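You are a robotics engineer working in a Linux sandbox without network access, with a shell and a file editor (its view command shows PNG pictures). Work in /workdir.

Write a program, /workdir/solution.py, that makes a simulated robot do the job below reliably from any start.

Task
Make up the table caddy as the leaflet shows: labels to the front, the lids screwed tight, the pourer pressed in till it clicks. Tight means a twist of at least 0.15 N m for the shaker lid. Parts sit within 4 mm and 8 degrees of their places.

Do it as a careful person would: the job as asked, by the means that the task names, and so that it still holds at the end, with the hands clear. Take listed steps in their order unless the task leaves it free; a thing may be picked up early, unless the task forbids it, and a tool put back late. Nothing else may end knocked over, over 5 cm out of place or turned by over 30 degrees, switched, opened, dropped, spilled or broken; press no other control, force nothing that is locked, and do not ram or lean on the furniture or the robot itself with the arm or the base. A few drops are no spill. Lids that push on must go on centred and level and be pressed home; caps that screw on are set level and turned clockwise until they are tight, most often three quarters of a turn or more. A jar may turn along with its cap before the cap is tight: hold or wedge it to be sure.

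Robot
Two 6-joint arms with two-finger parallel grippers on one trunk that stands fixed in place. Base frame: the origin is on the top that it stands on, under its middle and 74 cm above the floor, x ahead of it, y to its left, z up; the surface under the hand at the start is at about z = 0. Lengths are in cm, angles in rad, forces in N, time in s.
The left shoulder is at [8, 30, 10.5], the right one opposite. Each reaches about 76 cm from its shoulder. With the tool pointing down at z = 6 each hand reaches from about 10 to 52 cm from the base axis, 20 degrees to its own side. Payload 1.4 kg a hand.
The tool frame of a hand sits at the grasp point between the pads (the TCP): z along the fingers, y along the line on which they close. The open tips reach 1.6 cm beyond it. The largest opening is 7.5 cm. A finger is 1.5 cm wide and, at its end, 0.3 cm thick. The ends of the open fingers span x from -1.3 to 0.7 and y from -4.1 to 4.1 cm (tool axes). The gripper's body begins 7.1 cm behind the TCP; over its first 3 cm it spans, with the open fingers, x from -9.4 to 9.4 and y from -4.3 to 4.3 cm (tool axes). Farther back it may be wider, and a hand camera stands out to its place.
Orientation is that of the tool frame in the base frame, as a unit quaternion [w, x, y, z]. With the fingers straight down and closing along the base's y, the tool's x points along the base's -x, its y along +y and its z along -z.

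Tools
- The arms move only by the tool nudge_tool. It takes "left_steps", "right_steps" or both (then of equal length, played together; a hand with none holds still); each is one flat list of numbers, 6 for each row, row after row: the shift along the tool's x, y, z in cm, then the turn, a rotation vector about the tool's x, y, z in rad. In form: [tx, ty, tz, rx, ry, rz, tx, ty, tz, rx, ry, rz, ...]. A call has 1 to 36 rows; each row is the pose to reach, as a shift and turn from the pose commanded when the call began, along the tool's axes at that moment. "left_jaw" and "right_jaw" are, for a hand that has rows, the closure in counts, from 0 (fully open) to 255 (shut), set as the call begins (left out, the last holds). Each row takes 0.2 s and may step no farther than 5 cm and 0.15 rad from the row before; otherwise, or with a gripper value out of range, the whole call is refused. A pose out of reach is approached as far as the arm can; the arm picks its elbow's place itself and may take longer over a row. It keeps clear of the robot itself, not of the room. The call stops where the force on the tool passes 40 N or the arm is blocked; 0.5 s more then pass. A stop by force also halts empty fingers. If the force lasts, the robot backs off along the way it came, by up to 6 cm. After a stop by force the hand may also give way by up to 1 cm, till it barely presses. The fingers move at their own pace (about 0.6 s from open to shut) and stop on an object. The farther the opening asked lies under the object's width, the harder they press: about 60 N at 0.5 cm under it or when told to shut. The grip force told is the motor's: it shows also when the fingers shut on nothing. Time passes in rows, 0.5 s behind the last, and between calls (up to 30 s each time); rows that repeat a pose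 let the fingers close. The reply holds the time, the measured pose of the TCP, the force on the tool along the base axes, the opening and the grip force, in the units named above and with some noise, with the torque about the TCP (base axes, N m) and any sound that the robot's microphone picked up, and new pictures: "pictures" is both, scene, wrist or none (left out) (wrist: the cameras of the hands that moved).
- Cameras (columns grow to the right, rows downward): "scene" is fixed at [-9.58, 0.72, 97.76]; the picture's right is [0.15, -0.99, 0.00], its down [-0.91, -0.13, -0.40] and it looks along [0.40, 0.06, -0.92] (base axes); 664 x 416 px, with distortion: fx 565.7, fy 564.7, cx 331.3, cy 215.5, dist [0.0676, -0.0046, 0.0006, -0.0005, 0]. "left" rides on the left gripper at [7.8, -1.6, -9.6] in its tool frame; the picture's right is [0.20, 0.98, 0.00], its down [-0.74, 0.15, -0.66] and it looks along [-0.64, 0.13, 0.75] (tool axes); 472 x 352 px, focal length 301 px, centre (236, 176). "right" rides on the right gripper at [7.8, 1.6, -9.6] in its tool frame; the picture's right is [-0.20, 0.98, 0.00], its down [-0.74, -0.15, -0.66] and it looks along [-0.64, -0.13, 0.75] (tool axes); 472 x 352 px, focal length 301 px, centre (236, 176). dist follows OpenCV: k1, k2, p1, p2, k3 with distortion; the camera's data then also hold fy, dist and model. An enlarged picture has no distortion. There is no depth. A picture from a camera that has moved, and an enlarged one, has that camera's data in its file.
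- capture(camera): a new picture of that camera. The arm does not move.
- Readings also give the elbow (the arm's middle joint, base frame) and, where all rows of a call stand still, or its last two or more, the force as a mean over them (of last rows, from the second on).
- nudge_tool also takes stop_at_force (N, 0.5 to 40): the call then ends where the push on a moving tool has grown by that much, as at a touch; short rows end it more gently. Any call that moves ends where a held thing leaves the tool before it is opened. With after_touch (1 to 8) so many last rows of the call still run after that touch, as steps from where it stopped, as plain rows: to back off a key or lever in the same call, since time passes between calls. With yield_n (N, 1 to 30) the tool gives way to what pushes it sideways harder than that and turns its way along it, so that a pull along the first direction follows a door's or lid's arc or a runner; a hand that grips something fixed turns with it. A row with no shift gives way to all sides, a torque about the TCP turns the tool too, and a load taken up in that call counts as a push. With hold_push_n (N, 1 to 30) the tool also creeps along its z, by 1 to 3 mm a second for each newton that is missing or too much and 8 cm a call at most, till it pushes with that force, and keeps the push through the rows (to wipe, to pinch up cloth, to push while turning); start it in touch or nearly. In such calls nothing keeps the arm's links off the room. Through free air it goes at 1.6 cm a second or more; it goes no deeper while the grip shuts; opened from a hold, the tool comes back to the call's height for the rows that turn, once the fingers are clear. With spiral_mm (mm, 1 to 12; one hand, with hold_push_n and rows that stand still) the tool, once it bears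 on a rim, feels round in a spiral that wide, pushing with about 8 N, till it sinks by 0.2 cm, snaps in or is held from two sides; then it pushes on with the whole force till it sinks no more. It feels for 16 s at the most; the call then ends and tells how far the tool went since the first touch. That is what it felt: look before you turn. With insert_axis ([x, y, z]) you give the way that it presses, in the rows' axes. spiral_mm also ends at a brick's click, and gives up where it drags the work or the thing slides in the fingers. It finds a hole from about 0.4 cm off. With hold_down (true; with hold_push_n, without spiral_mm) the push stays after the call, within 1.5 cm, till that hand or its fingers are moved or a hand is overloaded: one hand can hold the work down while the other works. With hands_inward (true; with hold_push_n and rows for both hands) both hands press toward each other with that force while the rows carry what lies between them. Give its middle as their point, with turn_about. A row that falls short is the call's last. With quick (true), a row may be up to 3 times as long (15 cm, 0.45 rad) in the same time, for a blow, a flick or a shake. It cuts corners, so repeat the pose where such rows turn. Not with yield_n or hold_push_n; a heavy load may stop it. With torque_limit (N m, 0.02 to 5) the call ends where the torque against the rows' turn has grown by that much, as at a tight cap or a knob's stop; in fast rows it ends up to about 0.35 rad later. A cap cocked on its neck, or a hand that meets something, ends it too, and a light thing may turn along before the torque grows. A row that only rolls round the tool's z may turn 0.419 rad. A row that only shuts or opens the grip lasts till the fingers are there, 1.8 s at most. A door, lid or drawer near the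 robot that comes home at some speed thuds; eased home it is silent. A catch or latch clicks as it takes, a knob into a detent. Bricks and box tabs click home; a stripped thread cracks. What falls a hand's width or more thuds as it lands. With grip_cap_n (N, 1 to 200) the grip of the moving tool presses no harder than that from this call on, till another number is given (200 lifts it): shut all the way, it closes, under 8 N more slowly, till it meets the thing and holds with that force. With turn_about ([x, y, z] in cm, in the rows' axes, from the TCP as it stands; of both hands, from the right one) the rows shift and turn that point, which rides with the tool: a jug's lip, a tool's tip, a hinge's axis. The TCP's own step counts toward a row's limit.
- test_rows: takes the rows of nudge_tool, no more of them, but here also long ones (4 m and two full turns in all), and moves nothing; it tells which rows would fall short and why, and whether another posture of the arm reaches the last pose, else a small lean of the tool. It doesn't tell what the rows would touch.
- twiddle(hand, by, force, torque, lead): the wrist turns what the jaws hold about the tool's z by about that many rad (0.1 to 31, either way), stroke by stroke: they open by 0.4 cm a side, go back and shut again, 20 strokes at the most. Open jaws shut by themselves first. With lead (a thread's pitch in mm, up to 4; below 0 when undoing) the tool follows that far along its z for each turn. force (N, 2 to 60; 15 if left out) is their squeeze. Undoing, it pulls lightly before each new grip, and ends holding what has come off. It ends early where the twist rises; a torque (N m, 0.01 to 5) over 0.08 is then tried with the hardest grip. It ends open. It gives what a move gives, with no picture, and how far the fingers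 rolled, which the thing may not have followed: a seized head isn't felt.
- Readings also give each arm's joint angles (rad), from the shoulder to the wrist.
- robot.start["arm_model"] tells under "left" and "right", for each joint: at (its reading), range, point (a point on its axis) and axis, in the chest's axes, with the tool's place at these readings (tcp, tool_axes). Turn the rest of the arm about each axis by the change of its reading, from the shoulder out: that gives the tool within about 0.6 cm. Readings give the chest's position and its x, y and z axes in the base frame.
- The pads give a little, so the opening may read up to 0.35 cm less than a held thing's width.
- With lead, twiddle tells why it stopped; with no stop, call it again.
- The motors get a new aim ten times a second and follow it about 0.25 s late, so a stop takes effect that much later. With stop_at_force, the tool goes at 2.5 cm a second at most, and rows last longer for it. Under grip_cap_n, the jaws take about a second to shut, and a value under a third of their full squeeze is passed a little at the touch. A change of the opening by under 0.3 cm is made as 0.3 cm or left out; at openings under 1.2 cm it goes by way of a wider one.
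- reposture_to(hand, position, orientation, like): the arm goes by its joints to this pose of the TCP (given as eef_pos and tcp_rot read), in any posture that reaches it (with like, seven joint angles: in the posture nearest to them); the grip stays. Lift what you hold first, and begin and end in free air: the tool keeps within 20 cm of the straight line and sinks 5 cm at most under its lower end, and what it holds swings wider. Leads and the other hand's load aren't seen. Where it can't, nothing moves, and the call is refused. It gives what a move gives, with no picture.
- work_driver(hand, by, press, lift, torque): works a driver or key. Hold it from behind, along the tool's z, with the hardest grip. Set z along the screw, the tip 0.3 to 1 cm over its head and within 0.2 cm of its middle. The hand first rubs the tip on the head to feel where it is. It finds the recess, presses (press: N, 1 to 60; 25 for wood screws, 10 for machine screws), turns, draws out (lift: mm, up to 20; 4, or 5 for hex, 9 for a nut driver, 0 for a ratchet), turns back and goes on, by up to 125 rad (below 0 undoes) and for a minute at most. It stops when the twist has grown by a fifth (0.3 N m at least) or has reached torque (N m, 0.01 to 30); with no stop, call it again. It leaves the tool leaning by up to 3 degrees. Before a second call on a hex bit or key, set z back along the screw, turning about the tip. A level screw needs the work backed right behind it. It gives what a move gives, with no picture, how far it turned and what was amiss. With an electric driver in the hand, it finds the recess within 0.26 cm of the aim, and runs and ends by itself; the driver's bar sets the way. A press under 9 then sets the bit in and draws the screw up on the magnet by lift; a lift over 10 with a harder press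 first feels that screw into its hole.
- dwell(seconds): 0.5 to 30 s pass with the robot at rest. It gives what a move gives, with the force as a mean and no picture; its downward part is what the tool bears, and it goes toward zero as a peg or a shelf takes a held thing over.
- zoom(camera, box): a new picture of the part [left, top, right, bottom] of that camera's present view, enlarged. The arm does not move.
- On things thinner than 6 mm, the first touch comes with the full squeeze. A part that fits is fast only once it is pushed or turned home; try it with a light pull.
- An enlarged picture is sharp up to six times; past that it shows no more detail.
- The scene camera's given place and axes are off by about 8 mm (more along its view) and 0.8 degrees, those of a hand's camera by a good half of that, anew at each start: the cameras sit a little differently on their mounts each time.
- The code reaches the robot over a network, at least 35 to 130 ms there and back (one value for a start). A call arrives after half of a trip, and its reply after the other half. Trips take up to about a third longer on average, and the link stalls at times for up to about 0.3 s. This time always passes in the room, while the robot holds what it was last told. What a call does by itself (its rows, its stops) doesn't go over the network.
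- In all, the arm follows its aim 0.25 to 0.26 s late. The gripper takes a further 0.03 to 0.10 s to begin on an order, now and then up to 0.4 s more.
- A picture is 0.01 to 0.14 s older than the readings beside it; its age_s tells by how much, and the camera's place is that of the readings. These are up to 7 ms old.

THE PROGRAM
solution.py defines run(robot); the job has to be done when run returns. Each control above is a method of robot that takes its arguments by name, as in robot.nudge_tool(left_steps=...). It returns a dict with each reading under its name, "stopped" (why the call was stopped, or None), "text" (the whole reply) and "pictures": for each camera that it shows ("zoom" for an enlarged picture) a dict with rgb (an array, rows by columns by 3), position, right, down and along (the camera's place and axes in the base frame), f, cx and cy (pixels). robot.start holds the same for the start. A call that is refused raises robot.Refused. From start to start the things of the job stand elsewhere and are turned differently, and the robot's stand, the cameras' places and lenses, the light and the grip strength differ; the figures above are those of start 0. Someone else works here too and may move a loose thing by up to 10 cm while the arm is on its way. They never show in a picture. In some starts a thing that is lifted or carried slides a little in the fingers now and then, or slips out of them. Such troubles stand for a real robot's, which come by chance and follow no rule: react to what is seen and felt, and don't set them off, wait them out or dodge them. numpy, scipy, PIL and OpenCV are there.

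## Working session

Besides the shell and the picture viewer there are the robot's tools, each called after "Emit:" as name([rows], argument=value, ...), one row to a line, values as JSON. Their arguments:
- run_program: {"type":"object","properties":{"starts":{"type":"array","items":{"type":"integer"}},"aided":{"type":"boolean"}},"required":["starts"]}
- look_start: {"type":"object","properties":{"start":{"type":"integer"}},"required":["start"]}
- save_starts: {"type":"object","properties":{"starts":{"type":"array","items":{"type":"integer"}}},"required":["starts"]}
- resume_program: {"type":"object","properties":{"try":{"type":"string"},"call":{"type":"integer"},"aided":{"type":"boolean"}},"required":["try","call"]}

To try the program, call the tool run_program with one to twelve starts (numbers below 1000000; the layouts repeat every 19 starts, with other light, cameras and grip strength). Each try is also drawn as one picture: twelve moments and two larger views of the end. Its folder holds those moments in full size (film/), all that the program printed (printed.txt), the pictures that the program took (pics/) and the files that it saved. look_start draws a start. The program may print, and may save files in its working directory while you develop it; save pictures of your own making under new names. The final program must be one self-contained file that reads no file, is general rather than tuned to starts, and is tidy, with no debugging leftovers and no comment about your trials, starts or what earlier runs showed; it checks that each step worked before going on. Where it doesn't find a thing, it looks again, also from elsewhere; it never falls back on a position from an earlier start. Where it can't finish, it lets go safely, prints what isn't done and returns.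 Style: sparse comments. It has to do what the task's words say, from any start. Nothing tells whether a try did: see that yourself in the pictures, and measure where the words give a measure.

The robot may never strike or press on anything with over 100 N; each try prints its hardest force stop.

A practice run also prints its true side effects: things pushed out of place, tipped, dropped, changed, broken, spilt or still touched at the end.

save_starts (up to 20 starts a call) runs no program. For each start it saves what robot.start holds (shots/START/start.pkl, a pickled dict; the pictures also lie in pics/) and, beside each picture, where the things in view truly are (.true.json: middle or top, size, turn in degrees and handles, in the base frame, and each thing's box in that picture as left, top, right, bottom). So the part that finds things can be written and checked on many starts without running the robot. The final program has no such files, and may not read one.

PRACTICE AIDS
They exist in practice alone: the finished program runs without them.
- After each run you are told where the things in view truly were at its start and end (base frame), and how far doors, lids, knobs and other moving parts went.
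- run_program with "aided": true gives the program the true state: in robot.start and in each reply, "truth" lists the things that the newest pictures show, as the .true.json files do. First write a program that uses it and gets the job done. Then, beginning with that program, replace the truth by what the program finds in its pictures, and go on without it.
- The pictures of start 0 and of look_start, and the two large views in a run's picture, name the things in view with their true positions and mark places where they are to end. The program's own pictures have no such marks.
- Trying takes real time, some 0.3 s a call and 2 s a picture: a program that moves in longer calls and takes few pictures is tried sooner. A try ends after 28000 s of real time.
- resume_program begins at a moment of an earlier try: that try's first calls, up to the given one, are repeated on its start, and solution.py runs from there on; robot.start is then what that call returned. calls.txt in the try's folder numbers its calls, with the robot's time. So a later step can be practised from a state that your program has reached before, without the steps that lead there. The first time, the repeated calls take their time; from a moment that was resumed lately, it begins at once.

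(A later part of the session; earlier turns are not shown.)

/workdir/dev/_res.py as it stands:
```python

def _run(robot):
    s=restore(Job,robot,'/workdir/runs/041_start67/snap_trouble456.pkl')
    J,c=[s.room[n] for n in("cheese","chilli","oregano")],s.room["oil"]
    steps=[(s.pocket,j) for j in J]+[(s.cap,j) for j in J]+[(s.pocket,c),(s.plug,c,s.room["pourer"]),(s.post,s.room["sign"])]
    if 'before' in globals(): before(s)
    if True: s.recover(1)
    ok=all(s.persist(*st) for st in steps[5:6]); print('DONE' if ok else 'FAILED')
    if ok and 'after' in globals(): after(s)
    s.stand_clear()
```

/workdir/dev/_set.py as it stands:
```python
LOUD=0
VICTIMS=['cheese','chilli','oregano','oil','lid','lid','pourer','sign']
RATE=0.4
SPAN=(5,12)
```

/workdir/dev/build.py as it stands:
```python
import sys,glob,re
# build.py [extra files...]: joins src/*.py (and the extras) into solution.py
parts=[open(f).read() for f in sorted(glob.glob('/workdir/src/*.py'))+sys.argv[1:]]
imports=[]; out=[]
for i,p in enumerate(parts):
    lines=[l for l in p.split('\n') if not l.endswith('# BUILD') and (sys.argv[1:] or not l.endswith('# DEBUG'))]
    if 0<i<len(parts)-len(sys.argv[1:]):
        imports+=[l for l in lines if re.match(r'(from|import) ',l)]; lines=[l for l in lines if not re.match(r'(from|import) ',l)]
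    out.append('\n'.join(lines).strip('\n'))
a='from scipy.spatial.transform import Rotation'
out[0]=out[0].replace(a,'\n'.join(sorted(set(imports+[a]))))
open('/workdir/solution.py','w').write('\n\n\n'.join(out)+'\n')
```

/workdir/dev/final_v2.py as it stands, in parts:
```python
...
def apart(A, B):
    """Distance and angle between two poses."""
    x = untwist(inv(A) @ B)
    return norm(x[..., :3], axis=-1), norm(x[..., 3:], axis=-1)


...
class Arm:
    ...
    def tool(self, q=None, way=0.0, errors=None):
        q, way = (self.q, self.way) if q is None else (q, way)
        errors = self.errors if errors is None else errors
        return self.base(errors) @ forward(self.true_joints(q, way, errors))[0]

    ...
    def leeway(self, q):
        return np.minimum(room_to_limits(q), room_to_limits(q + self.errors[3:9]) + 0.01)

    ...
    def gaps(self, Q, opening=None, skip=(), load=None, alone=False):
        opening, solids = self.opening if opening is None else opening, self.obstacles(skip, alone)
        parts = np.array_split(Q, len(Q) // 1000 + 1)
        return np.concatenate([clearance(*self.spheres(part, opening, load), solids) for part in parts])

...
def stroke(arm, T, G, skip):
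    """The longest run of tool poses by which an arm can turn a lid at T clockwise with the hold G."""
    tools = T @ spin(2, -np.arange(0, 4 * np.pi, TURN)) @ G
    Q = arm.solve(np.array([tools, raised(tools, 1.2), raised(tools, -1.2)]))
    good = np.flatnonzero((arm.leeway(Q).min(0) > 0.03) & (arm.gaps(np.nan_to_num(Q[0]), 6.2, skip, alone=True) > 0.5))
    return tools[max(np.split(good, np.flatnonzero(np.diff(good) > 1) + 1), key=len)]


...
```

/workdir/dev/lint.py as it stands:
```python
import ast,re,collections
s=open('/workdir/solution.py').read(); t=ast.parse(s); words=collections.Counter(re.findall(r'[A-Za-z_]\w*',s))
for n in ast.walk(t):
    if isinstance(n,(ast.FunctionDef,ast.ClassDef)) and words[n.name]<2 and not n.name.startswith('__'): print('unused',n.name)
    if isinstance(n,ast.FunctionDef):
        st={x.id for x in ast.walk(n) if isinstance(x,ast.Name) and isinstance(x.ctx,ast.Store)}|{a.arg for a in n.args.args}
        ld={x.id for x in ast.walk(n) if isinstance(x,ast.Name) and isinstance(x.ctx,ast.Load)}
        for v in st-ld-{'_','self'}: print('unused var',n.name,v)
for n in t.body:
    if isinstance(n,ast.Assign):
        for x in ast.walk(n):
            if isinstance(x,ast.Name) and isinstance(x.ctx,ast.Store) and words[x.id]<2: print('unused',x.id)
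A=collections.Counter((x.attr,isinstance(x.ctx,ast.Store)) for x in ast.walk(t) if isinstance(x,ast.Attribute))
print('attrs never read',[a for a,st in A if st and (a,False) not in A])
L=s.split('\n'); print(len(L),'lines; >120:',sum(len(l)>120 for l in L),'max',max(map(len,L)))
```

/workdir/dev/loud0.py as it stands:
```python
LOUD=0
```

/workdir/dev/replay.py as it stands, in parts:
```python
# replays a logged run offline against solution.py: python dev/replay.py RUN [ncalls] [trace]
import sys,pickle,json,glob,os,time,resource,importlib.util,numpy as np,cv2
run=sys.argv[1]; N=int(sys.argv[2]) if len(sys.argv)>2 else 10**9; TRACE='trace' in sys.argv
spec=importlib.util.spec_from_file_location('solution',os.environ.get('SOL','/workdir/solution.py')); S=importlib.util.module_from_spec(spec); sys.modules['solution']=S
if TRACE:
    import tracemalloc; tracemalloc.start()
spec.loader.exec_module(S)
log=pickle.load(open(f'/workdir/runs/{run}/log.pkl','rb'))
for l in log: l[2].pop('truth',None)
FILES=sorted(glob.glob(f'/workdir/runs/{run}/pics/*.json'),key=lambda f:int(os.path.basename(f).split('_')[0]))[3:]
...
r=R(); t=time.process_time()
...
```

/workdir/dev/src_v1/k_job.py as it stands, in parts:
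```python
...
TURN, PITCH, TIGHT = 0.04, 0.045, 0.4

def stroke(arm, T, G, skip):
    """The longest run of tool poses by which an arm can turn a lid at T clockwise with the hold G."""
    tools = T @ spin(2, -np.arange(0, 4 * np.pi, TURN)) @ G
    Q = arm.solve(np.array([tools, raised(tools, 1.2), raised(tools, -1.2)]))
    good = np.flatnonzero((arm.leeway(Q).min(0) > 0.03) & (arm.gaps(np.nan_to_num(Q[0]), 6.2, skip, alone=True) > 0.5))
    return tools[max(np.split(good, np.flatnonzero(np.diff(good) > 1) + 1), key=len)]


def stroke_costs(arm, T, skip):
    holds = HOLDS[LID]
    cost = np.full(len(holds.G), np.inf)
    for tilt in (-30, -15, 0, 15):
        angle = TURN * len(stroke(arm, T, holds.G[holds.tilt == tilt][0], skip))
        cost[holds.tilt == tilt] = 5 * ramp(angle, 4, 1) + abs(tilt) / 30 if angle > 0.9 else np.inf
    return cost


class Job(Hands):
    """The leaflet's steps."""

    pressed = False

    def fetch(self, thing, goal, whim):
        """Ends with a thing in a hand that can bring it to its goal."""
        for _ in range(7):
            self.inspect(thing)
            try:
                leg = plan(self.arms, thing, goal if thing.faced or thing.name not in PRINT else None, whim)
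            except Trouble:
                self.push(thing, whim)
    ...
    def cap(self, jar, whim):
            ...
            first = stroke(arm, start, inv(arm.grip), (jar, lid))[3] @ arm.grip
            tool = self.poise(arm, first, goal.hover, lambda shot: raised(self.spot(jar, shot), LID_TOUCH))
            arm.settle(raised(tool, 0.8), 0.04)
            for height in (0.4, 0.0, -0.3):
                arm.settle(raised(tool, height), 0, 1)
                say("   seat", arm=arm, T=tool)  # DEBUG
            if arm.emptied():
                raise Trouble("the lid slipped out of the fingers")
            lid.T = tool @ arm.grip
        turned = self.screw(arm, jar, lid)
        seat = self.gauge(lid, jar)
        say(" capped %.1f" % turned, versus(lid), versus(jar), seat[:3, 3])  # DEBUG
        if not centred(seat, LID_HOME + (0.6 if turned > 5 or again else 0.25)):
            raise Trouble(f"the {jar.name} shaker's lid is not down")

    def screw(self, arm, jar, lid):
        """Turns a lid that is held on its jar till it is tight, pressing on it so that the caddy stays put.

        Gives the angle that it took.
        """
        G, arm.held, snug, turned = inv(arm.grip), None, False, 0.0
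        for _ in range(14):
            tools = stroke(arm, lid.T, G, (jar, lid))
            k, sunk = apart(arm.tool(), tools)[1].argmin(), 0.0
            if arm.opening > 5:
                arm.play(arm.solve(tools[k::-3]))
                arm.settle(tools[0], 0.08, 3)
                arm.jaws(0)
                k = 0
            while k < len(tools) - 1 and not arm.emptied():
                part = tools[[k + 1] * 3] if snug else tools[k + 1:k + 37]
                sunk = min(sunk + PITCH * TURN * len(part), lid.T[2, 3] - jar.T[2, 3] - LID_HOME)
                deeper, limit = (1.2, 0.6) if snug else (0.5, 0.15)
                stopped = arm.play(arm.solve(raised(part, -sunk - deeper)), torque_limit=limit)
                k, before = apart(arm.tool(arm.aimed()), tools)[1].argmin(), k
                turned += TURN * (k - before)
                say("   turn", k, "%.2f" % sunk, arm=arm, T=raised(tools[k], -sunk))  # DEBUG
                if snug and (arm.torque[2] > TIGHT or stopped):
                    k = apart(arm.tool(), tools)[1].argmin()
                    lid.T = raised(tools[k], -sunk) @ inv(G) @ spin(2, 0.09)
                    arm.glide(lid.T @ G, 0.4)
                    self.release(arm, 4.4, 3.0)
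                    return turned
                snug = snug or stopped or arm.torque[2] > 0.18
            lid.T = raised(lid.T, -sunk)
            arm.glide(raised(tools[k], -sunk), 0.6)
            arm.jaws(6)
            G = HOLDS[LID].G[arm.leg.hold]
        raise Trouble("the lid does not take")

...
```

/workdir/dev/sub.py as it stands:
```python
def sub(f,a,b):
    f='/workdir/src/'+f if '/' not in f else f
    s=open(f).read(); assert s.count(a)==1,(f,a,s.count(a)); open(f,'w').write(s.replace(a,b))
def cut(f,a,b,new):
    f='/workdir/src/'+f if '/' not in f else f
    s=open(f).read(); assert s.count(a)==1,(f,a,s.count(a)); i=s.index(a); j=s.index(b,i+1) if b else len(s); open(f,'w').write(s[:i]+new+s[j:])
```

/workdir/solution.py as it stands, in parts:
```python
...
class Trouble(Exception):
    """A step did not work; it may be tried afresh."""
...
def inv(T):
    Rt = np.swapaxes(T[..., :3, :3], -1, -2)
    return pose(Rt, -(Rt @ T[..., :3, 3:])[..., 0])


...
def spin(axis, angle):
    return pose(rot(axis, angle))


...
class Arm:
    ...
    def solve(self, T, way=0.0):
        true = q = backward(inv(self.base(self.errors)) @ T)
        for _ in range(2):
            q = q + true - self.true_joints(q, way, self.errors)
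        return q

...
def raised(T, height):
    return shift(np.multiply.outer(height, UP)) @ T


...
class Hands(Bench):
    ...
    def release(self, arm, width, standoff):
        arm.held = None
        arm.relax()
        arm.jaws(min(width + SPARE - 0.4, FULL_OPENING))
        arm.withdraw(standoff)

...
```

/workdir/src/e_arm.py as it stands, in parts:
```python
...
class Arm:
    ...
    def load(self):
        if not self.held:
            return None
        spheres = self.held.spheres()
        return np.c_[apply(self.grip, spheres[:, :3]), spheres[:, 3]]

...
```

```bash
cd /workdir && grep -n -B14 -A3 " < " runs/048_start1017/lines.txt | cut -c1-220; echo; grep -n -B9 -A1 " < " runs/048_start1006/lines.txt | cut -c1-200 | tail -36; grep -h "capped" runs/048_start*/lines.txt | cut -c1-200
```

```text
164-345    measure lid 2 0.94 0.79 157 0.88 #49 lid d[-0.06 -0.1   0.  ] t0/0 y0
165-345  leg lid d[-0.06 -0.1   0.  ] t0/0 y0 left tilt 0 w4.4 cost 3.9 final
166-348    pregrasp 0.84 0.84 74 [-0.01  0.01 -0.1 ] #50 lid d[-0.06 -0.09 -0.1 ] t0/0 y0
167-354    shut F [-0.3, -0.2, -0.4] Mz 0.05 op 4.22 err [ 0.01 -0.    0.03] 0.3
168-356    hold 0.81 0.80 62 [ 0.01 -0.03  0.03  0.18  0.55  0.  ] #51 lid d[ 0.04 -0.17 -0.07] t1/0 y0
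169-358    hold 0.80 0.56 62 [ 0.01 -0.    0.01  0.04 -0.82 -0.  ] #52 BAD lid d[ 0.26 -0.18 -0.32] t1/1 y0
170-358    spot 0.74 88 [-0.08 -0.15 -0.04] #53 chilli d[ 0.12 -0.16 -0.04] t1/0 y0 faced
171-358    poise F [2.3, -0.5, 0.9] Mz -0.04 op 4.22 err [0.07 0.31 0.01] 1.2
172-363    hold 0.80 0.58 62 [ 0.01  0.   -0.02 -0.09  0.08  0.  ] #54 lid d[ 0.24 -0.07 -0.28] t1/0 y0
173-363    spot 0.68 79 [-0.02 -0.03 -0.04] #55 chilli d[ 0.16 -0.05 -0.04] t0/0 y1 faced
174-363    poise F [1.4, 0.1, 0.0] Mz -0.01 op 4.22 err [-0.13 -0.12 -0.02] 0.5
175-374    seat F [3.1, -1.4, 0.1] Mz 0.01 op 4.22 err [0.1  0.03 0.53] 0.3
176-375    seat F [1.5, -0.8, 0.0] Mz -0.01 op 4.22 err [-0.04 -0.06  0.07] 0.1
177-376    seat F [2.0, -1.4, 3.1] Mz 0.0 op 4.22 err [-0.06 -0.03 -0.14] 0.2
178:376   glide:1001 < screw:2202 < cap:2166 < persist:2330
179-snap trouble377 call 376 MB 335
180-385   caddy at 0.83 286 [-0.05 -0.09  0.1 ] #56 caddy d[ 0.11 -0.12 -0.1 ] t1/0 y0
181-387    measure chilli 1 0.77 0.73 80 0.62 #57 chilli d[ 0.23 -0.12  0.  ] t0/0 y1

--
139-319  capped 12.8 lid d[ 0.04  0.03 -0.05] t1/0 y0 cheese d[ 0.18 -0.    0.  ] t0/0 y2 faced [-0.07  0.1   6.96]
140-snap 4 call 319 MB 278
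141-322    measure lid 1 0.80 0.73 73 0.80 #45 lid d[ 0.05 -0.1   0.  ] t0/0 y0
142-324    measure lid 2 0.90 0.75 147 0.89 #46 lid d[ 0.09 -0.12  0.  ] t0/0 y0
143-324  leg lid d[ 0.09 -0.12  0.  ] t0/0 y0 left tilt -15 w4.4 cost 4.5 final
144-328    pregrasp 0.87 0.79 74 [-0.05  0.13 -0.06] #47 lid d[ 0.05  0.01 -0.06] t1/0 y0
145-334    shut F [-0.3, 0.8, 0.6] Mz -0.01 op 4.28 err [ 0.06  0.04 -0.03] 0.3
146-336    hold 0.81 0.58 58 [ 0.07 -0.09  0.09  0.22 -0.21 -0.05] #48 lid d[ 0.25 -0.08 -0.07] t1/0 y0
147-337   ! stopped in row 4 (left hand): the held thing left the tool; the commanded pose is now the measured one
148:337   travel:984 < poise:1963 < cap:2158 < persist:2330
149-snap trouble338 call 337 MB 278
--
243-546    poise F [-1.3, -3.6, -2.5] Mz -0.02 op 4.58 err [ 0.17 -0.63 -0.69] 2.5
244-551    hold 0.74 0.90 118 [ 0.   -0.01  0.02  0.18 -0.14  0.09] #75 oil d[-0.05  0.21 -0.04] t91/92 y0
245-551    poise F [0.2, 0.9, -1.6] Mz 0.01 op 4.58 err [-0.23 -0.71 -0.67] 1.4
246-556    hold 0.75 0.91 118 [ 0.    0.    0.    0.03 -0.    0.  ] #76 oil d[-0.04  0.2  -0.13] t91/92 y0
247-556    poise F [0.2, -0.1, -3.1] Mz 0.0 op 4.58 err [-0.2  -0.57 -0.53] 1.5
248-561    hold 0.73 0.91 115 [-0.    0.01 -0.01  0.02  0.08 -0.17] #77 oil d[-0.05  0.23 -0.06] t92/92 y0
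249-561    poise F [-0.7, -1.4, -3.1] Mz 0.0 op 4.58 err [-0.29 -0.74 -0.76] 2.1
250-566    hold 0.75 0.91 118 [-0.   -0.01  0.01  0.05 -0.05  0.14] #78 oil d[-0.01  0.18 -0.14] t91/92 y0
251-566    poise F [-1.6, -2.9, -3.2] Mz 0.0 op 4.58 err [-0.2  -0.52 -0.37] 1.2
252:570   poise:1974 < set_down:2021 < fetch:2102 < pocket:2131 < persist:2330
253-snap trouble571 call 570 MB 438
--
283-623    lower F [0.1, 2.6, 5.3] Mz -0.05 op 4.58 err [ 0.22 -0.06  0.41] 1.2
284-628    measure oil 1 0.68 0.60 168 0.53 #88 BAD oil d[-0.07 -0.06  0.  ] t0/0 y-90 faced
285-630    measure oil 2 0.63 0.57 329 0.34 #89 BAD oil d[-0.04 -0.06  0.  ] t0/0 y-90 faced
286-632    measure oil 3 0.67 0.59 490 0.38 #90 BAD oil d[-0.03 -0.07  0.  ] t0/0 y-90 faced
287-632  leg oil d[-0.03 -0.07  0.  ] t0/0 y-0 faced left tilt -15 w4.6 cost 1.3 final
288-635    pregrasp 0.74 0.77 149 [-0.06  0.04  0.25] #91 oil d[ 0.03 -0.04  0.24] t1/0 y0 faced
289-644    shut F [0.1, 0.0, 0.0] Mz -0.03 op 4.58 err [ 0.07 -0.11  0.2 ] 0.4
290-646    hold 0.64 0.69 147 [ 0.55 -0.16  3.51  0.5  -4.81 -0.53] #92 BAD oil d[-0.17 -0.44  0.76] t4/0 y-16 faced
291-646  slid 0.64 0.54 [ 0.55 -0.16  3.51  0.5  -4.81 -0.53] BAD oil d[-0.17 -0.44  0.76] t4/0 y-16 faced
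292:646   check_hold:1955 < lift:1927 < fetch:2099 < pocket:2131 < persist:2330
293-snap trouble647 call 646 MB 438
319  capped 12.8 lid d[ 0.04  0.03 -0.05] t1/0 y0 cheese d[ 0.18 -0.    0.  ] t0/0 y2 faced [-0.07  0.1   6.96]
448  capped 12.9 lid d[ 0.06 -0.04 -0.14] t2/0 y0 chilli d[0.17 0.06 0.  ] t0/0 y0 faced [-0.22  0.03  6.65]
526  capped 12.9 lid d[ 0.09 -0.04 -0.09] t1/0 y0 oregano d[ 0.25 -0.14  0.  ] t0/0 y2 faced [-0.06 -0.1   6.93]
341  capped 13.0 lid d[ 0.08 -0.09 -0.06] t1/0 y0 cheese d[0.05 0.01 0.  ] t0/0 y1 faced [-0.05  0.07  6.9 ]
445  capped 12.8 lid d[ 0.23 -0.08 -0.12] t1/0 y0 chilli d[ 0.36 -0.12  0.  ] t0/0 y-2 faced [-0.07  0.11  6.66]
534  capped 12.8 lid d[ 0.23 -0.01 -0.17] t1/0 y0 oregano d[ 0.23 -0.01  0.  ] t0/0 y1 faced [0.05 0.11 6.78]
```

```bash
cd /workdir && cat src/j_hands.py; sed -n 60,100p src/e_arm.py
```

```text
from i_plan import *  # BUILD


# ---------------------------------------------------------------- handling things

class Hands(Bench):
    """Taking, carrying and setting down, each checked by sight."""

    def glance(self, arm):
        return screen_off(arm.look(), self.room.things)

    def grasp(self, thing, leg):
        arm, holds = self.use(leg.arm), HOLDS[thing.kind]
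        G, width, standoff = holds.G[leg.hold], holds.width[leg.hold], holds.standoff[leg.hold]
        arm.jaws(min(width + SPARE + 3 * apart(thing.T, thing.alike(leg.start))[1], FULL_OPENING))
        Q = arm.solve(backed(leg.start @ G, standoff + np.array([1.5, 0.7, 0])))
        good = (arm.leeway(Q) > 0.03) & (arm.gaps(np.nan_to_num(Q)) > arm.margin)
        arm.travel(Q[good.argmax() if good.any() else -1])
        shot = self.glance(arm)
        fit = coloured(thing, track(thing, thing.T, shot, on_table(thing, thing.T, 0.4, 0.2, 0.015, 0.05)), [shot])
        say("   pregrasp %.2f %.2f %.0f" % (merit(fit), fit.colour, fit.amount), fit.T[:3, 3] - thing.T[:3, 3], shot=shot, fits=[(thing, fit.T)])  # DEBUG
        if merit(fit) < 0.5 or norm(fit.T[:2, 3] - thing.T[:2, 3]) > 0.9:
            raise arm.balk(arm.tool(), f"the {thing.name} is no longer where it was")
        T = fit.T @ inv(thing.T) @ leg.start @ G
        arm.glide(backed(T, standoff))
        arm.settle(backed(T, standoff), 0.15, 2)
        if arm.glide(T, 0.8) or apart(arm.tool(), T)[0] > 1.2 or arm.settle(T, 0.08, 4) > 0.7:
            arm.glide(backed(T, standoff))
            raise arm.balk(T, f"the hand met something on its way to the {thing.name}")
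        if holds.flush[leg.hold]:
            arm.settle(raised(T, -0.45), 0.08, 2)
        arm.jaws(0)
        say("   shut", arm=arm, T=T)  # DEBUG
        if not -0.45 < arm.opening - width < 0.45:
            self.release(arm, width, standoff)
            raise arm.balk(T, f"the jaws did not close well on the {thing.name}")
        arm.held, arm.grip, arm.leg, arm.clasp = thing, inv(G), leg, arm.opening
        thing.T = leg.start = T @ arm.grip

    def push(self, thing, whim):
        """Shoves a thing out of a tight spot."""
        for arm in self.arms:
            arm.balked = []
        arm, first, last = plan_push(self.arms, thing, whim)
        say(" push", arm.side, first[:3, 3], first[:3, 2], last[:3, 3] - first[:3, 3])  # DEBUG
        self.use(arm).jaws(0)
        arm.travel(arm.solve(raised(first, 4)))
        if not (arm.glide(first, 0.7, stop_at_force=12) or arm.settle(first, 0.15, 3) > 0.7):
            arm.glide(last, 0.6, stop_at_force=15)
            way = unit(last[:3, 3] - first[:3, 3])
            thing.T = shift(way * max(way @ (arm.tool() - first)[:3, 3] - 1.2, 0)) @ thing.T
        arm.relax()
        arm.rise()
        thing.fallen = True

    def lift(self, arm):
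        stopped = arm.glide(raised(arm.leg.start @ inv(arm.grip), LIFT + 0.3), 0.7)
        if stopped:
            raise Trouble(f"the {arm.held.name} could not be lifted: {stopped}")
        self.check_hold(arm)

    def check_hold(self, arm):
        """Measures how a thing sits in the fingers, in which it may have slid; gives the picture."""
        thing = arm.held
        if arm.emptied():
            raise Trouble(f"the {thing.name} slipped out of the fingers")
        shot, fits = self.glance(arm), []
        tool = arm.tool(shot.q, shot.way)
        holds = HOLDS[thing.kind]
        # A jar that keeps the jaws wider than its faces is rolled between them.
        roll = 0.6 * max(arm.opening - holds.width[arm.leg.hold] + 0.02, 0) * (thing.name in PRINT)
        # A slight swing of the flat sign does not show from here.
        swing = 0.002 if thing.kind is SIGN else 0.05
        tries = [(tool @ grip, 0.2, swing) for grip in (arm.grip, inv(holds.G[arm.leg.hold]))]
        tries += [(raised(tool @ arm.grip, -drop), 0.6, 0.15) for drop in (0.7, 2, 3.5, 5)]
        for T, slide, swing in tries:
            prior = spread(thing, T, tool, slide, 0.06, slide, 0.012, swing, 0.012)
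            prior = np.linalg.inv(np.linalg.inv(prior) + np.diag([0] * 5 + [roll ** 2]))
            fits.append(coloured(thing, track(thing, T, shot, prior), [shot]))
        fit = fits[np.argmax([merit(fit) for fit in fits] + np.array([0.07, 0.05, 0, 0, 0, 0]))]
        say("   hold %.2f %.2f %.0f" % (merit(fit), fit.colour, fit.amount), untwist(inv(tool) @ fit.T @ inv(arm.grip)) * (1, 1, 1, 57, 57, 57), shot=shot, fits=[(thing, fit.T)])  # DEBUG
        if fit is not fits[0]: say(" slid %.2f %.2f" % (merit(fit), merit(fits[0])), untwist(inv(tool) @ fit.T @ inv(arm.grip)) * (1, 1, 1, 57, 57, 57), versus(Thing(thing.name, thing.kind, fit.T, thing.faced)))  # DEBUG
        if merit(fit) > 0.47:
            arm.grip, thing.T = inv(tool) @ fit.T, fit.T
        elif fits[0].amount > 35:
            raise Trouble(f"the {thing.name} cannot be made out in the fingers")
        if abs(arm.opening - arm.clasp) > 0.6:
            raise Trouble(f"the {thing.name} has slid from its hold")
        return screen_off(shot, self.room.things)

    def poise(self, arm, T, hover, locate):
        """Carries a thing to a height over its place T, which locate finds anew in each picture.

        Gives the tool's pose for that place.
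        """
        arm.travel(arm.solve(raised(T @ inv(arm.grip), hover)))
        for _ in range(5):
            found = locate(self.check_hold(arm))
            tool = (arm.held.alike(found) if arm.held.kind.round else found) @ inv(arm.grip)
            far, turned = apart(arm.tool(), raised(tool, hover))
            say("   poise", arm=arm, T=raised(tool, hover))  # DEBUG
            if far < 0.3 and turned < 0.025:
                return tool
            if arm.gaps(arm.line(arm.tool(), T @ inv(arm.grip))[-1:])[0] < -0.3 or arm.glide(raised(tool, hover)):
                break
            arm.settle(raised(tool, hover), 0.1, 3)
        raise arm.balk(tool, f"the {arm.held.name} could not be brought over its place")

    def lower(self, arm, tool):
        """Lets the held thing down till it bears on something; gives how high over the tool pose that is."""
        for height in np.arange(arm.tool()[2, 3] - tool[2, 3] - 0.4, -1.4, -0.4):
            arm.settle(raised(tool, height), 0, 1)
            say("   lower", arm=arm, T=raised(tool, height))  # DEBUG
            lag = arm.tool()[2, 3] - tool[2, 3] - height
            if lag + 0.06 * (arm.force[2] + arm.held.kind.weight) > 0.58 or arm.emptied():
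                break
        return arm.tool()[2, 3] - tool[2, 3]

    def feed(self, arm, aim, rim, pitch):
        """Feels the held thing down into an opening whose rim it meets so high over its place.

        aim() gives the tool's pose for that place; it is asked anew after every few misses.
        """
        for k in range(24):
            if k % 4 == 0:
                T = tool = aim()
                over = rim + 0.45
            else:
                T = shift(pitch * np.sqrt(k) * np.array([np.cos(2.4 * k), np.sin(2.4 * k), 0])) @ tool
            arm.settle(raised(T, over), 0.05, 6)
            say("   over", arm=arm, T=raised(T, over))  # DEBUG
            reached = self.lower(arm, T)
            if arm.emptied():
                raise Trouble(f"the {arm.held.name} slipped out of the fingers")
            if reached < min(0.7, rim / 2):
                return
            over = max(reached, rim - 0.3) + 0.5
            arm.glide(raised(T, over))
        raise Trouble(f"the {arm.held.name} does not go in")

    def release(self, arm, width, standoff):
        arm.held = None
        arm.relax()
        arm.jaws(min(width + SPARE - 0.4, FULL_OPENING))
        arm.withdraw(standoff)

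    def let_go(self, arm, T):
        """Leaves the held thing at T."""
        holds, thing = HOLDS[arm.held.kind], arm.held
        self.release(arm, holds.width[arm.leg.hold], holds.standoff[arm.leg.hold] + 0.5)
        thing.T, thing.fallen = T, thing.fallen and T[2, 2] < 0.9

    def set_down(self, arm, T):
        tool = self.poise(arm, T, 2.0, lambda shot: T)
        arm.glide(raised(tool, 0.6), 0.5)
        self.lower(arm, tool)
        self.let_go(arm, T)

    def put_back(self, arm):
        """Sets the held thing down by feel, where it was taken from or on the free table."""
        with contextlib.suppress(Trouble):
            self.check_hold(arm)
        thing = arm.held
        places = np.r_[[arm.leg.start], resting_places(thing, self.room), [on_floor(thing.kind, thing.T, 0)]]
        tools = places @ inv(arm.grip)
        Q = arm.solve(np.array([tools, raised(tools, LIFT)]))
        good = (arm.leeway(Q).min(0) > 0) & (arm.gaps(np.nan_to_num(Q[0]), alone=True) > -0.15)
        far, turned = apart(arm.tool(), tools)
        cost = np.where(good, far + 10 * turned + 15 * (np.arange(len(far)) > 0), np.inf)
        best = np.r_[cost[:-1], 1e3].argmin()
        T, tool = places[best], tools[best]
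        say(" put back", best, T[:3, 3], T[2, 2])  # DEBUG
        if norm(arm.tool()[:2, 3] - tool[:2, 3]) > 1 or turned[best] > 0.1:
            arm.rise(arm.aim[2, 3] + 4)
            arm.travel(Q[1, best])
        arm.settle(raised(tool, max(arm.tool()[2, 3] - tool[2, 3], 0.5)), 0.1, 3)
        rim = self.lower(arm, tool)
        if rim > 0.8 and T[2, 2] > 0.99 and thing.kind in (SIGN, POURER):
            self.feed(arm, lambda: tool, rim, 0.1)
        self.let_go(arm, T)

    def spot_caddy(self, shot):
        T = self.caddy.T
        fit = track(self.caddy, T, shot, spread(self.caddy, T, T, 0.3, 0.3, 0.15, 0.006, 0.006, 0.015))
        say("   caddy %.2f %.0f" % (fit.support, fit.amount), untwist(inv(self.caddy.T) @ fit.T) * (1, 1, 1, 57, 57, 57), shot=shot, fits=[(self.caddy, fit.T)])  # DEBUG
        if fit.amount < 30:
            return T
        if fit.support < 0.55:
            raise Trouble("the caddy is no longer where it was")
        return fit.T
    def mount(self, errors=None):
        return self.seat @ twist((self.errors if errors is None else errors)[..., 21:])

    def solve(self, T, way=0.0):
        true = q = backward(inv(self.base(self.errors)) @ T)
        for _ in range(2):
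            q = q + true - self.true_joints(q, way, self.errors)
        return q

    def droop(self, q):
        """How far the load pulls the soft joints from their aims."""
        if not self.held:
            return 0.0
        T, points, axes = forward(q)
        lever = apply(T @ self.grip, self.held.kind.heart)[..., None, :] - points
        return COMPLIANCE * self.held.kind.weight / 100 * (np.cross(lever, -UP) * axes).sum(-1)

    def leeway(self, q):
        return np.minimum(room_to_limits(q), room_to_limits(q + self.errors[3:9]) + 0.01)

    # ------------------------------------------------------------ room to move

    def spheres(self, Q, opening, load=None):
        T, joints, axes = forward(Q + self.errors[3:9] + self.errors[9:15] * gravity_torques(Q))
        hand = hand_spheres(self.sign, opening)
        hand = hand if load is None else np.r_[hand, load]
        elbow, wrist, centre = joints[:, 2], joints[:, 3], joints[:, 4]
        links = [elbow + (wrist - elbow) * t for t in (0.25, 0.5, 0.75, 1.0)]
        links += [centre + axes[:, 4] * d for d in (0.0, 3.5, 6.5)] + [(wrist + centre) / 2 + axes[:, 4] * 5]
        P = np.concatenate([apply(T, hand[:, :3]), np.stack(links, 1)], 1)
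        return apply(self.base(self.errors), P), np.r_[hand[:, 3], [4.2] * 4, [3.5] * 4]

    def load(self):
        if not self.held:
            return None
        spheres = self.held.spheres()
        return np.c_[apply(self.grip, spheres[:, :3]), spheres[:, 3]]

    def outline(self):
        P = self.spheres(self.q[None], self.opening, self.load())[0][0]
        return [slab(part.min(0) - 3, part.max(0) + 3) for part in (P[:-8], P[-8:])]
```

```bash
cd /workdir && python - <<'E'
s=open('dev/final_v2.py').read()
s=s.replace("""    return tools[max(np.split(good, np.flatnonzero(np.diff(good) > 1) + 1), key=len)]
""","""    import sys
    if sys._getframe(1).f_code.co_name in ('cap','screw'):
        g=arm.gaps(np.nan_to_num(Q[0]), 6.2, skip, alone=True); l=arm.leeway(Q).min(0)
        print(sys._getframe(1).f_code.co_name,arm.side,[(r[0],r[-1]) for r in np.split(good, np.flatnonzero(np.diff(good) > 1) + 1)],'at',apart(arm.tool(),tools)[1][:157].argmin())
        print(' gap',g[:157:6].round(1),'\\n lee',l[:157:6].round(2))
    return tools[max(np.split(good, np.flatnonzero(np.diff(good) > 1) + 1), key=len)]
""").replace("UP = np","np.set_printoptions(linewidth=250,legacy='1.25')\nUP = np",1)
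open('v/sol_dbg.py','w').write(s)
E
export OMP_NUM_THREADS=1; SOL=/workdir/v/sol_dbg.py python dev/replay.py 048_start1017 380 2>&1 | tail -10
```

```text
 gap [3.9 3.9 3.7 3.2 2.7 2.4 2.4 2.3 2.  2.1 2.3 2.8 3.5 3.9 3.2 2.5 2.1 2.  2.1 2.3 2.3 2.5 2.8 3.3 3.9 3.9 3.9] 
 lee [ 0.18  0.22  0.21  0.2   0.18  0.17  0.16  0.16  0.15  0.15  0.16  0.17  0.18  0.19  0.2   0.21  0.22  0.04 -0.22 -0.48 -0.75 -1.03 -0.93 -0.65 -0.38 -0.12  0.13]
cap left [(0, 41), (94, 198), (251, 314)] at 156
 gap [3.  3.7 4.  3.8 3.1 2.7 2.3 2.1 2.  2.  1.8 1.8 2.1 2.5 3.2 4.  3.2 2.5 2.1 1.7 1.8 2.  2.  2.1 2.3 2.5 2.9] 
 lee [ 0.06  0.08  0.09  0.11  0.13  0.15  0.16 -0.   -0.26 -0.52 -0.79 -1.06 -0.9  -0.64 -0.37 -0.11  0.14  0.15  0.13  0.11  0.1   0.08  0.07  0.06  0.05  0.05  0.06]
screw left [(0, 39), (58, 101), (154, 196), (215, 258), (311, 314)] at 0
 gap [3.  2.3 2.  1.7 1.8 2.  2.  2.2 2.2 2.5 2.9 3.6 4.  3.7 3.  2.5 2.2 2.1 2.1 2.  1.8 1.8 2.  2.5 3.2 3.9 3.1] 
 lee [ 0.16  0.14  0.12  0.1   0.08  0.06  0.04  0.03  0.02  0.03  0.04  0.05  0.07  0.1   0.12  0.14  0.16 -0.   -0.26 -0.52 -0.79 -1.06 -0.9  -0.63 -0.36 -0.1   0.15]
setback: out of the left arm's reach
calls 380 of 709 worst diff 0.0000 cpu 152 max MB 308
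```

```bash
cd /workdir && python - <<'E'
import pickle,glob,re,collections,numpy as np
C=collections.Counter(); fin=[]
for f in sorted(glob.glob('runs/04[458]*/log.pkl'))+sorted(glob.glob('runs/034*/log.pkl')):
    L=pickle.load(open(f,'rb'))
    for i,(n,k,r) in enumerate(L):
        if 'torque_limit' in k:
            h='left' if 'left_steps' in k else 'right'
            why=re.sub(r'[\d.]+','#',r['stopped'] or '-').replace('left','X').replace('right','X')+(' SHORT' if any('out of reach' in x for x in r) else '')
            C[k['torque_limit'],why]+=1
            if 'torque_limit' not in L[i+1][1] and k['torque_limit']>.5: fin.append(r[h+'_wrist_torque'][2])
for k,v in C.items(): print(k,v)
print(len(fin),np.sort(fin).round(2))
E
```

```text
(0.15, '-') 562
(0.15, 'stopped in row # (X hand): the torque grew by the amount asked; the commanded pose is now the measured one') 54
(0.6, '-') 500
(0.6, 'stopped in row # (X hand): the torque grew by the amount asked; the commanded pose is now the measured one') 1
71 [0.2  0.2  0.2  0.22 0.23 0.23 0.23 0.24 0.24 0.25 0.26 0.27 0.41 0.41
 0.42 0.42 0.42 0.43 0.43 0.44 0.44 0.44 0.45 0.45 0.45 0.45 0.46 0.46
 0.46 0.46 0.47 0.47 0.48 0.48 0.48 0.48 0.49 0.49 0.49 0.49 0.49 0.5
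 0.5  0.51 0.52 0.53 0.54 0.54 0.54 0.54 0.55 0.55 0.55 0.55 0.55 0.55
 0.55 0.56 0.57 0.58 0.58 0.58 0.58 0.59 0.6  0.6  0.63 0.64 0.67 0.72
 0.73]
```

```bash
cd /workdir && python - <<'E'
import sys; sys.path.insert(0,'dev')
from sub import *
cut('k_job.py','def stroke(arm, T, G, skip):','def stroke_costs','''def stroke(arm, T, G, skip, begun=False):
    """The longest run of tool poses by which an arm can turn a lid at T clockwise with the hold G.

    Once the turning has begun, it is a run that the hand is on.
    """
    tools = T @ spin(2, -np.arange(0, 4 * np.pi, TURN)) @ G
    Q = arm.solve(np.array([tools, raised(tools, 1.2), raised(tools, -1.2)]))
    free = arm.gaps(np.nan_to_num(Q[0]), 6.2, skip, alone=True) > (0.4 if begun else 0.5)
    good = np.flatnonzero(free & (arm.leeway(Q).min(0) > (0.015 if begun else 0.03)))
    runs, off = np.split(good, np.flatnonzero(np.diff(good) > 1) + 1), apart(arm.tool(), tools)[1] * begun
    return tools[max(runs, key=lambda run: TURN * len(run) - 12 * off[run].min(initial=np.pi))]


''')
sub('k_job.py','    pressed = False\n','''    wound = 0.0  # how far the present lid has been turned
    pressed = False
''')
sub('k_job.py','''            lid.T = tool @ arm.grip
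        turned = self.screw(arm, jar, lid)
''','''            lid.T, self.wound = tool @ arm.grip, 0.0
        self.screw(arm, jar, lid)
''')
sub('k_job.py','" capped %.1f" % turned','" capped %.1f" % self.wound')
sub('k_job.py','(0.6 if turned > 5 or again else 0.25)','(0.6 if self.wound > 5 else 0.25)')
sub('k_job.py','''so that the caddy stays put.

        Gives the angle that it took.
        """
        G, arm.held, snug, turned = inv(arm.grip), None, False, 0.0
        for _ in range(14):
            tools = stroke(arm, lid.T, G, (jar, lid))
''','''so that the caddy stays put."""
        G, arm.held, snug = inv(arm.grip), None, False
        for _ in range(14):
            tools = stroke(arm, lid.T, G, (jar, lid), begun=True)
''')
sub('k_job.py','''                turned += TURN * (k - before)
''','''                self.wound += TURN * (k - before)
                if stopped and "torque" not in stopped:
                    raise Trouble(f"the lid could not be turned on: {stopped}")
''')
sub('k_job.py','''                    self.release(arm, 4.4, 3.0)
                    return turned
''','''                    return self.release(arm, 4.4, 3.0)
''')
E
python dev/build.py && python dev/lint.py; sed -n '/^    def screw/,/^    def plug/p' solution.py; cat dev/res.py | head -30; grep -n "^snap" runs/048_start1017/lines.txt
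```

```text
unused var wake _attempt
attrs never read []
2358 lines; >120: 0 max 120
    def screw(self, arm, jar, lid):
        """Turns a lid that is held on its jar till it is tight, pressing on it so that the caddy stays put."""
        G, arm.held, snug = inv(arm.grip), None, False
        for _ in range(14):
            tools = stroke(arm, lid.T, G, (jar, lid), begun=True)
            k, sunk = apart(arm.tool(), tools)[1].argmin(), 0.0
            if arm.opening > 5:
                arm.play(arm.solve(tools[k::-3]))
                arm.settle(tools[0], 0.08, 3)
                arm.jaws(0)
                k = 0
            while k < len(tools) - 1 and not arm.emptied():
                part = tools[[k + 1] * 3] if snug else tools[k + 1:k + 37]
                sunk = min(sunk + PITCH * TURN * len(part), lid.T[2, 3] - jar.T[2, 3] - LID_HOME)
                deeper, limit = (1.2, 0.6) if snug else (0.5, 0.15)
                stopped = arm.play(arm.solve(raised(part, -sunk - deeper)), torque_limit=limit)
                k, before = apart(arm.tool(arm.aimed()), tools)[1].argmin(), k
                self.wound += TURN * (k - before)
                if stopped and "torque" not in stopped:
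                    raise Trouble(f"the lid could not be turned on: {stopped}")
                if snug and (arm.torque[2] > TIGHT or stopped):
                    k = apart(arm.tool(), tools)[1].argmin()
                    lid.T = raised(tools[k], -sunk) @ inv(G) @ spin(2, 0.09)
                    arm.glide(lid.T @ G, 0.4)
                    return self.release(arm, 4.4, 3.0)
                snug = snug or stopped or arm.torque[2] > 0.18
            lid.T = raised(lid.T, -sunk)
            arm.glide(raised(tools[k], -sunk), 0.6)
            arm.jaws(6)
            G = HOLDS[LID].G[arm.leg.hold]
        raise Trouble("the lid does not take")

    def plug(self, cruet, pourer, whim):
# res.py RUN SNAP[:FIRSTSTEP] NSTEPS 'python settings' : builds a solution that resumes after step SNAP (0 = wake), or at a trouble snap
import sys,pickle,subprocess
run,n=sys.argv[1],int(sys.argv[3]); name,*k=sys.argv[2].split(':'); tr=bool(k); k=int((k or [name])[0]); path=f'/workdir/runs/{run}/snap_{"wake" if name=="0" else name}.pkl'
open('/workdir/dev/_set.py','w').write('LOUD=1\nVICTIMS=[]\n'+'\n'.join(sys.argv[4:])+'\n')
open('/workdir/dev/_res.py','w').write(f'''
def _run(robot):
    s=restore(Job,robot,{path!r})
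    J,c=[s.room[n] for n in("cheese","chilli","oregano")],s.room["oil"]
    steps=[(s.pocket,j) for j in J]+[(s.cap,j) for j in J]+[(s.pocket,c),(s.plug,c,s.room["pourer"]),(s.post,s.room["sign"])]
    if 'before' in globals(): before(s)
    if {tr}: s.recover(1)
    ok=all(s.persist(*st) for st in steps[{k}:{k+n}]); print('DONE' if ok else 'FAILED')
    if ok and 'after' in globals(): after(s)
    s.stand_clear()
''')
subprocess.run('python dev/build.py dev/_set.py dev/harness.py dev/drop.py dev/_res.py',shell=True,cwd='/workdir')
print('try',run,'call',pickle.load(open(path,'rb'))['n'])
16:snap wake call 98 MB 293
43:snap 1 call 139 MB 295
95:snap 2 call 224 MB 335
123:snap 3 call 263 MB 335
162:snap 4 call 341 MB 335
179:snap trouble377 call 376 MB 335
211:snap 5 call 445 MB 335
250:snap 6 call 534 MB 335
276:snap 7 call 573 MB 335
306:snap 8 call 619 MB 335
354:snap 9 call 707 MB 335
```

```bash
cd /workdir && python dev/res.py 048_start1017 4 1 LOUD=2 && OMP_NUM_THREADS=1 python -c "import solution"
```

```text
try 048_start1017 call 341
```

Emit:
resume_program(try="048_start1017", call=341, aided=true)

```text
start 1017: the program ran to its end; ended at 982 s after 78 calls; force stops 0; side effects: none; picture: runs/049_start1017/film.png
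truly, at the start (base frame, cm): cheese shaker middle [37.8, 25.3, 4.9], turned 87.0 degrees; chilli shaker middle [42.2, 46.1, 2.3], turned 29.0 degrees; oregano shaker middle [45.7, -24.4, 4.9], turned 177.0 degrees; oil cruet middle [38.7, -32.4, 7.1], turned 136.0 degrees; table number sign middle [32.9, -24.8, 8.4], turned -85.0 degrees; shaker lid middle [29.0, 24.4, 1.7], turned -173.0 degrees; shaker lid middle [31.0, 31.2, 1.7], turned 14.0 degrees; shaker lid middle [25.6, -18.9, 1.7], turned -112.0 degrees; oil pourer middle [26.4, -30.0, 4.1], turned -85.0 degrees; white parts board middle [36.7, 31.0, 0.4], turned -90.0 degrees; sign rest middle [32.9, -24.8, 2.6], turned -85.0 degrees; grey parts board middle [33.4, -24.8, 1.1], turned -85.0 degrees; table caddy middle [37.7, 3.0, 2.5], turned -90.0 degrees; caddy leaflet middle [62.0, 8.7, 13.3], turned -89.0 degrees; napkin middle [36.2, -52.1, 1.6], its own corners [[40.2, -55.3, 0.1], [35.0, -61.2, 1.6], [25.8, -49.1, 0.1], [46.0, -39.5, 0.1]], 34% lying open
truly, at the end (base frame, cm): cheese shaker middle [36.2, 14.6, 5.1], turned -90.0 degrees; chilli shaker middle [36.2, 6.8, 5.1], turned -92.0 degrees; table number sign middle [32.9, -24.8, 8.4], turned -85.0 degrees; shaker lid middle [36.2, 14.6, 8.9], turned -26.0 degrees; shaker lid middle [36.2, 6.8, 8.9], turned 150.0 degrees; shaker lid middle [25.6, -18.9, 1.7], turned -112.0 degrees; oil pourer middle [26.4, -30.0, 4.1], turned -85.0 degrees; napkin middle [36.2, -52.1, 1.6], its own corners [[40.2, -55.3, 0.1], [35.0, -61.2, 1.6], [25.8, -49.1, 0.1], [46.0, -39.5, 0.1]], 34% lying open; sign rest middle [32.9, -24.8, 2.6], turned -85.0 degrees; white parts board middle [36.7, 31.0, 0.4], turned -90.0 degrees; grey parts board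 middle [33.4, -24.8, 1.1], turned -85.0 degrees
4  leg lid d[-0.06 -0.11  0.  ] t0/0 y0 left tilt 0 w4.4 cost 3.9 final
76  capped 12.8 lid d[ 0.17 -0.03 -0.07] t1/0 y0 chilli d[ 0.36 -0.01  0.  ] t0/0 y-0 faced [ 0.01 -0.06  6.85]
DONE
calls 79 cpu 9 MB 184
```

```bash
cd /workdir && python dev/build.py dev/loud0.py dev/harness.py && OMP_NUM_THREADS=1 python -c "import solution"
```

```text
(no output)
```

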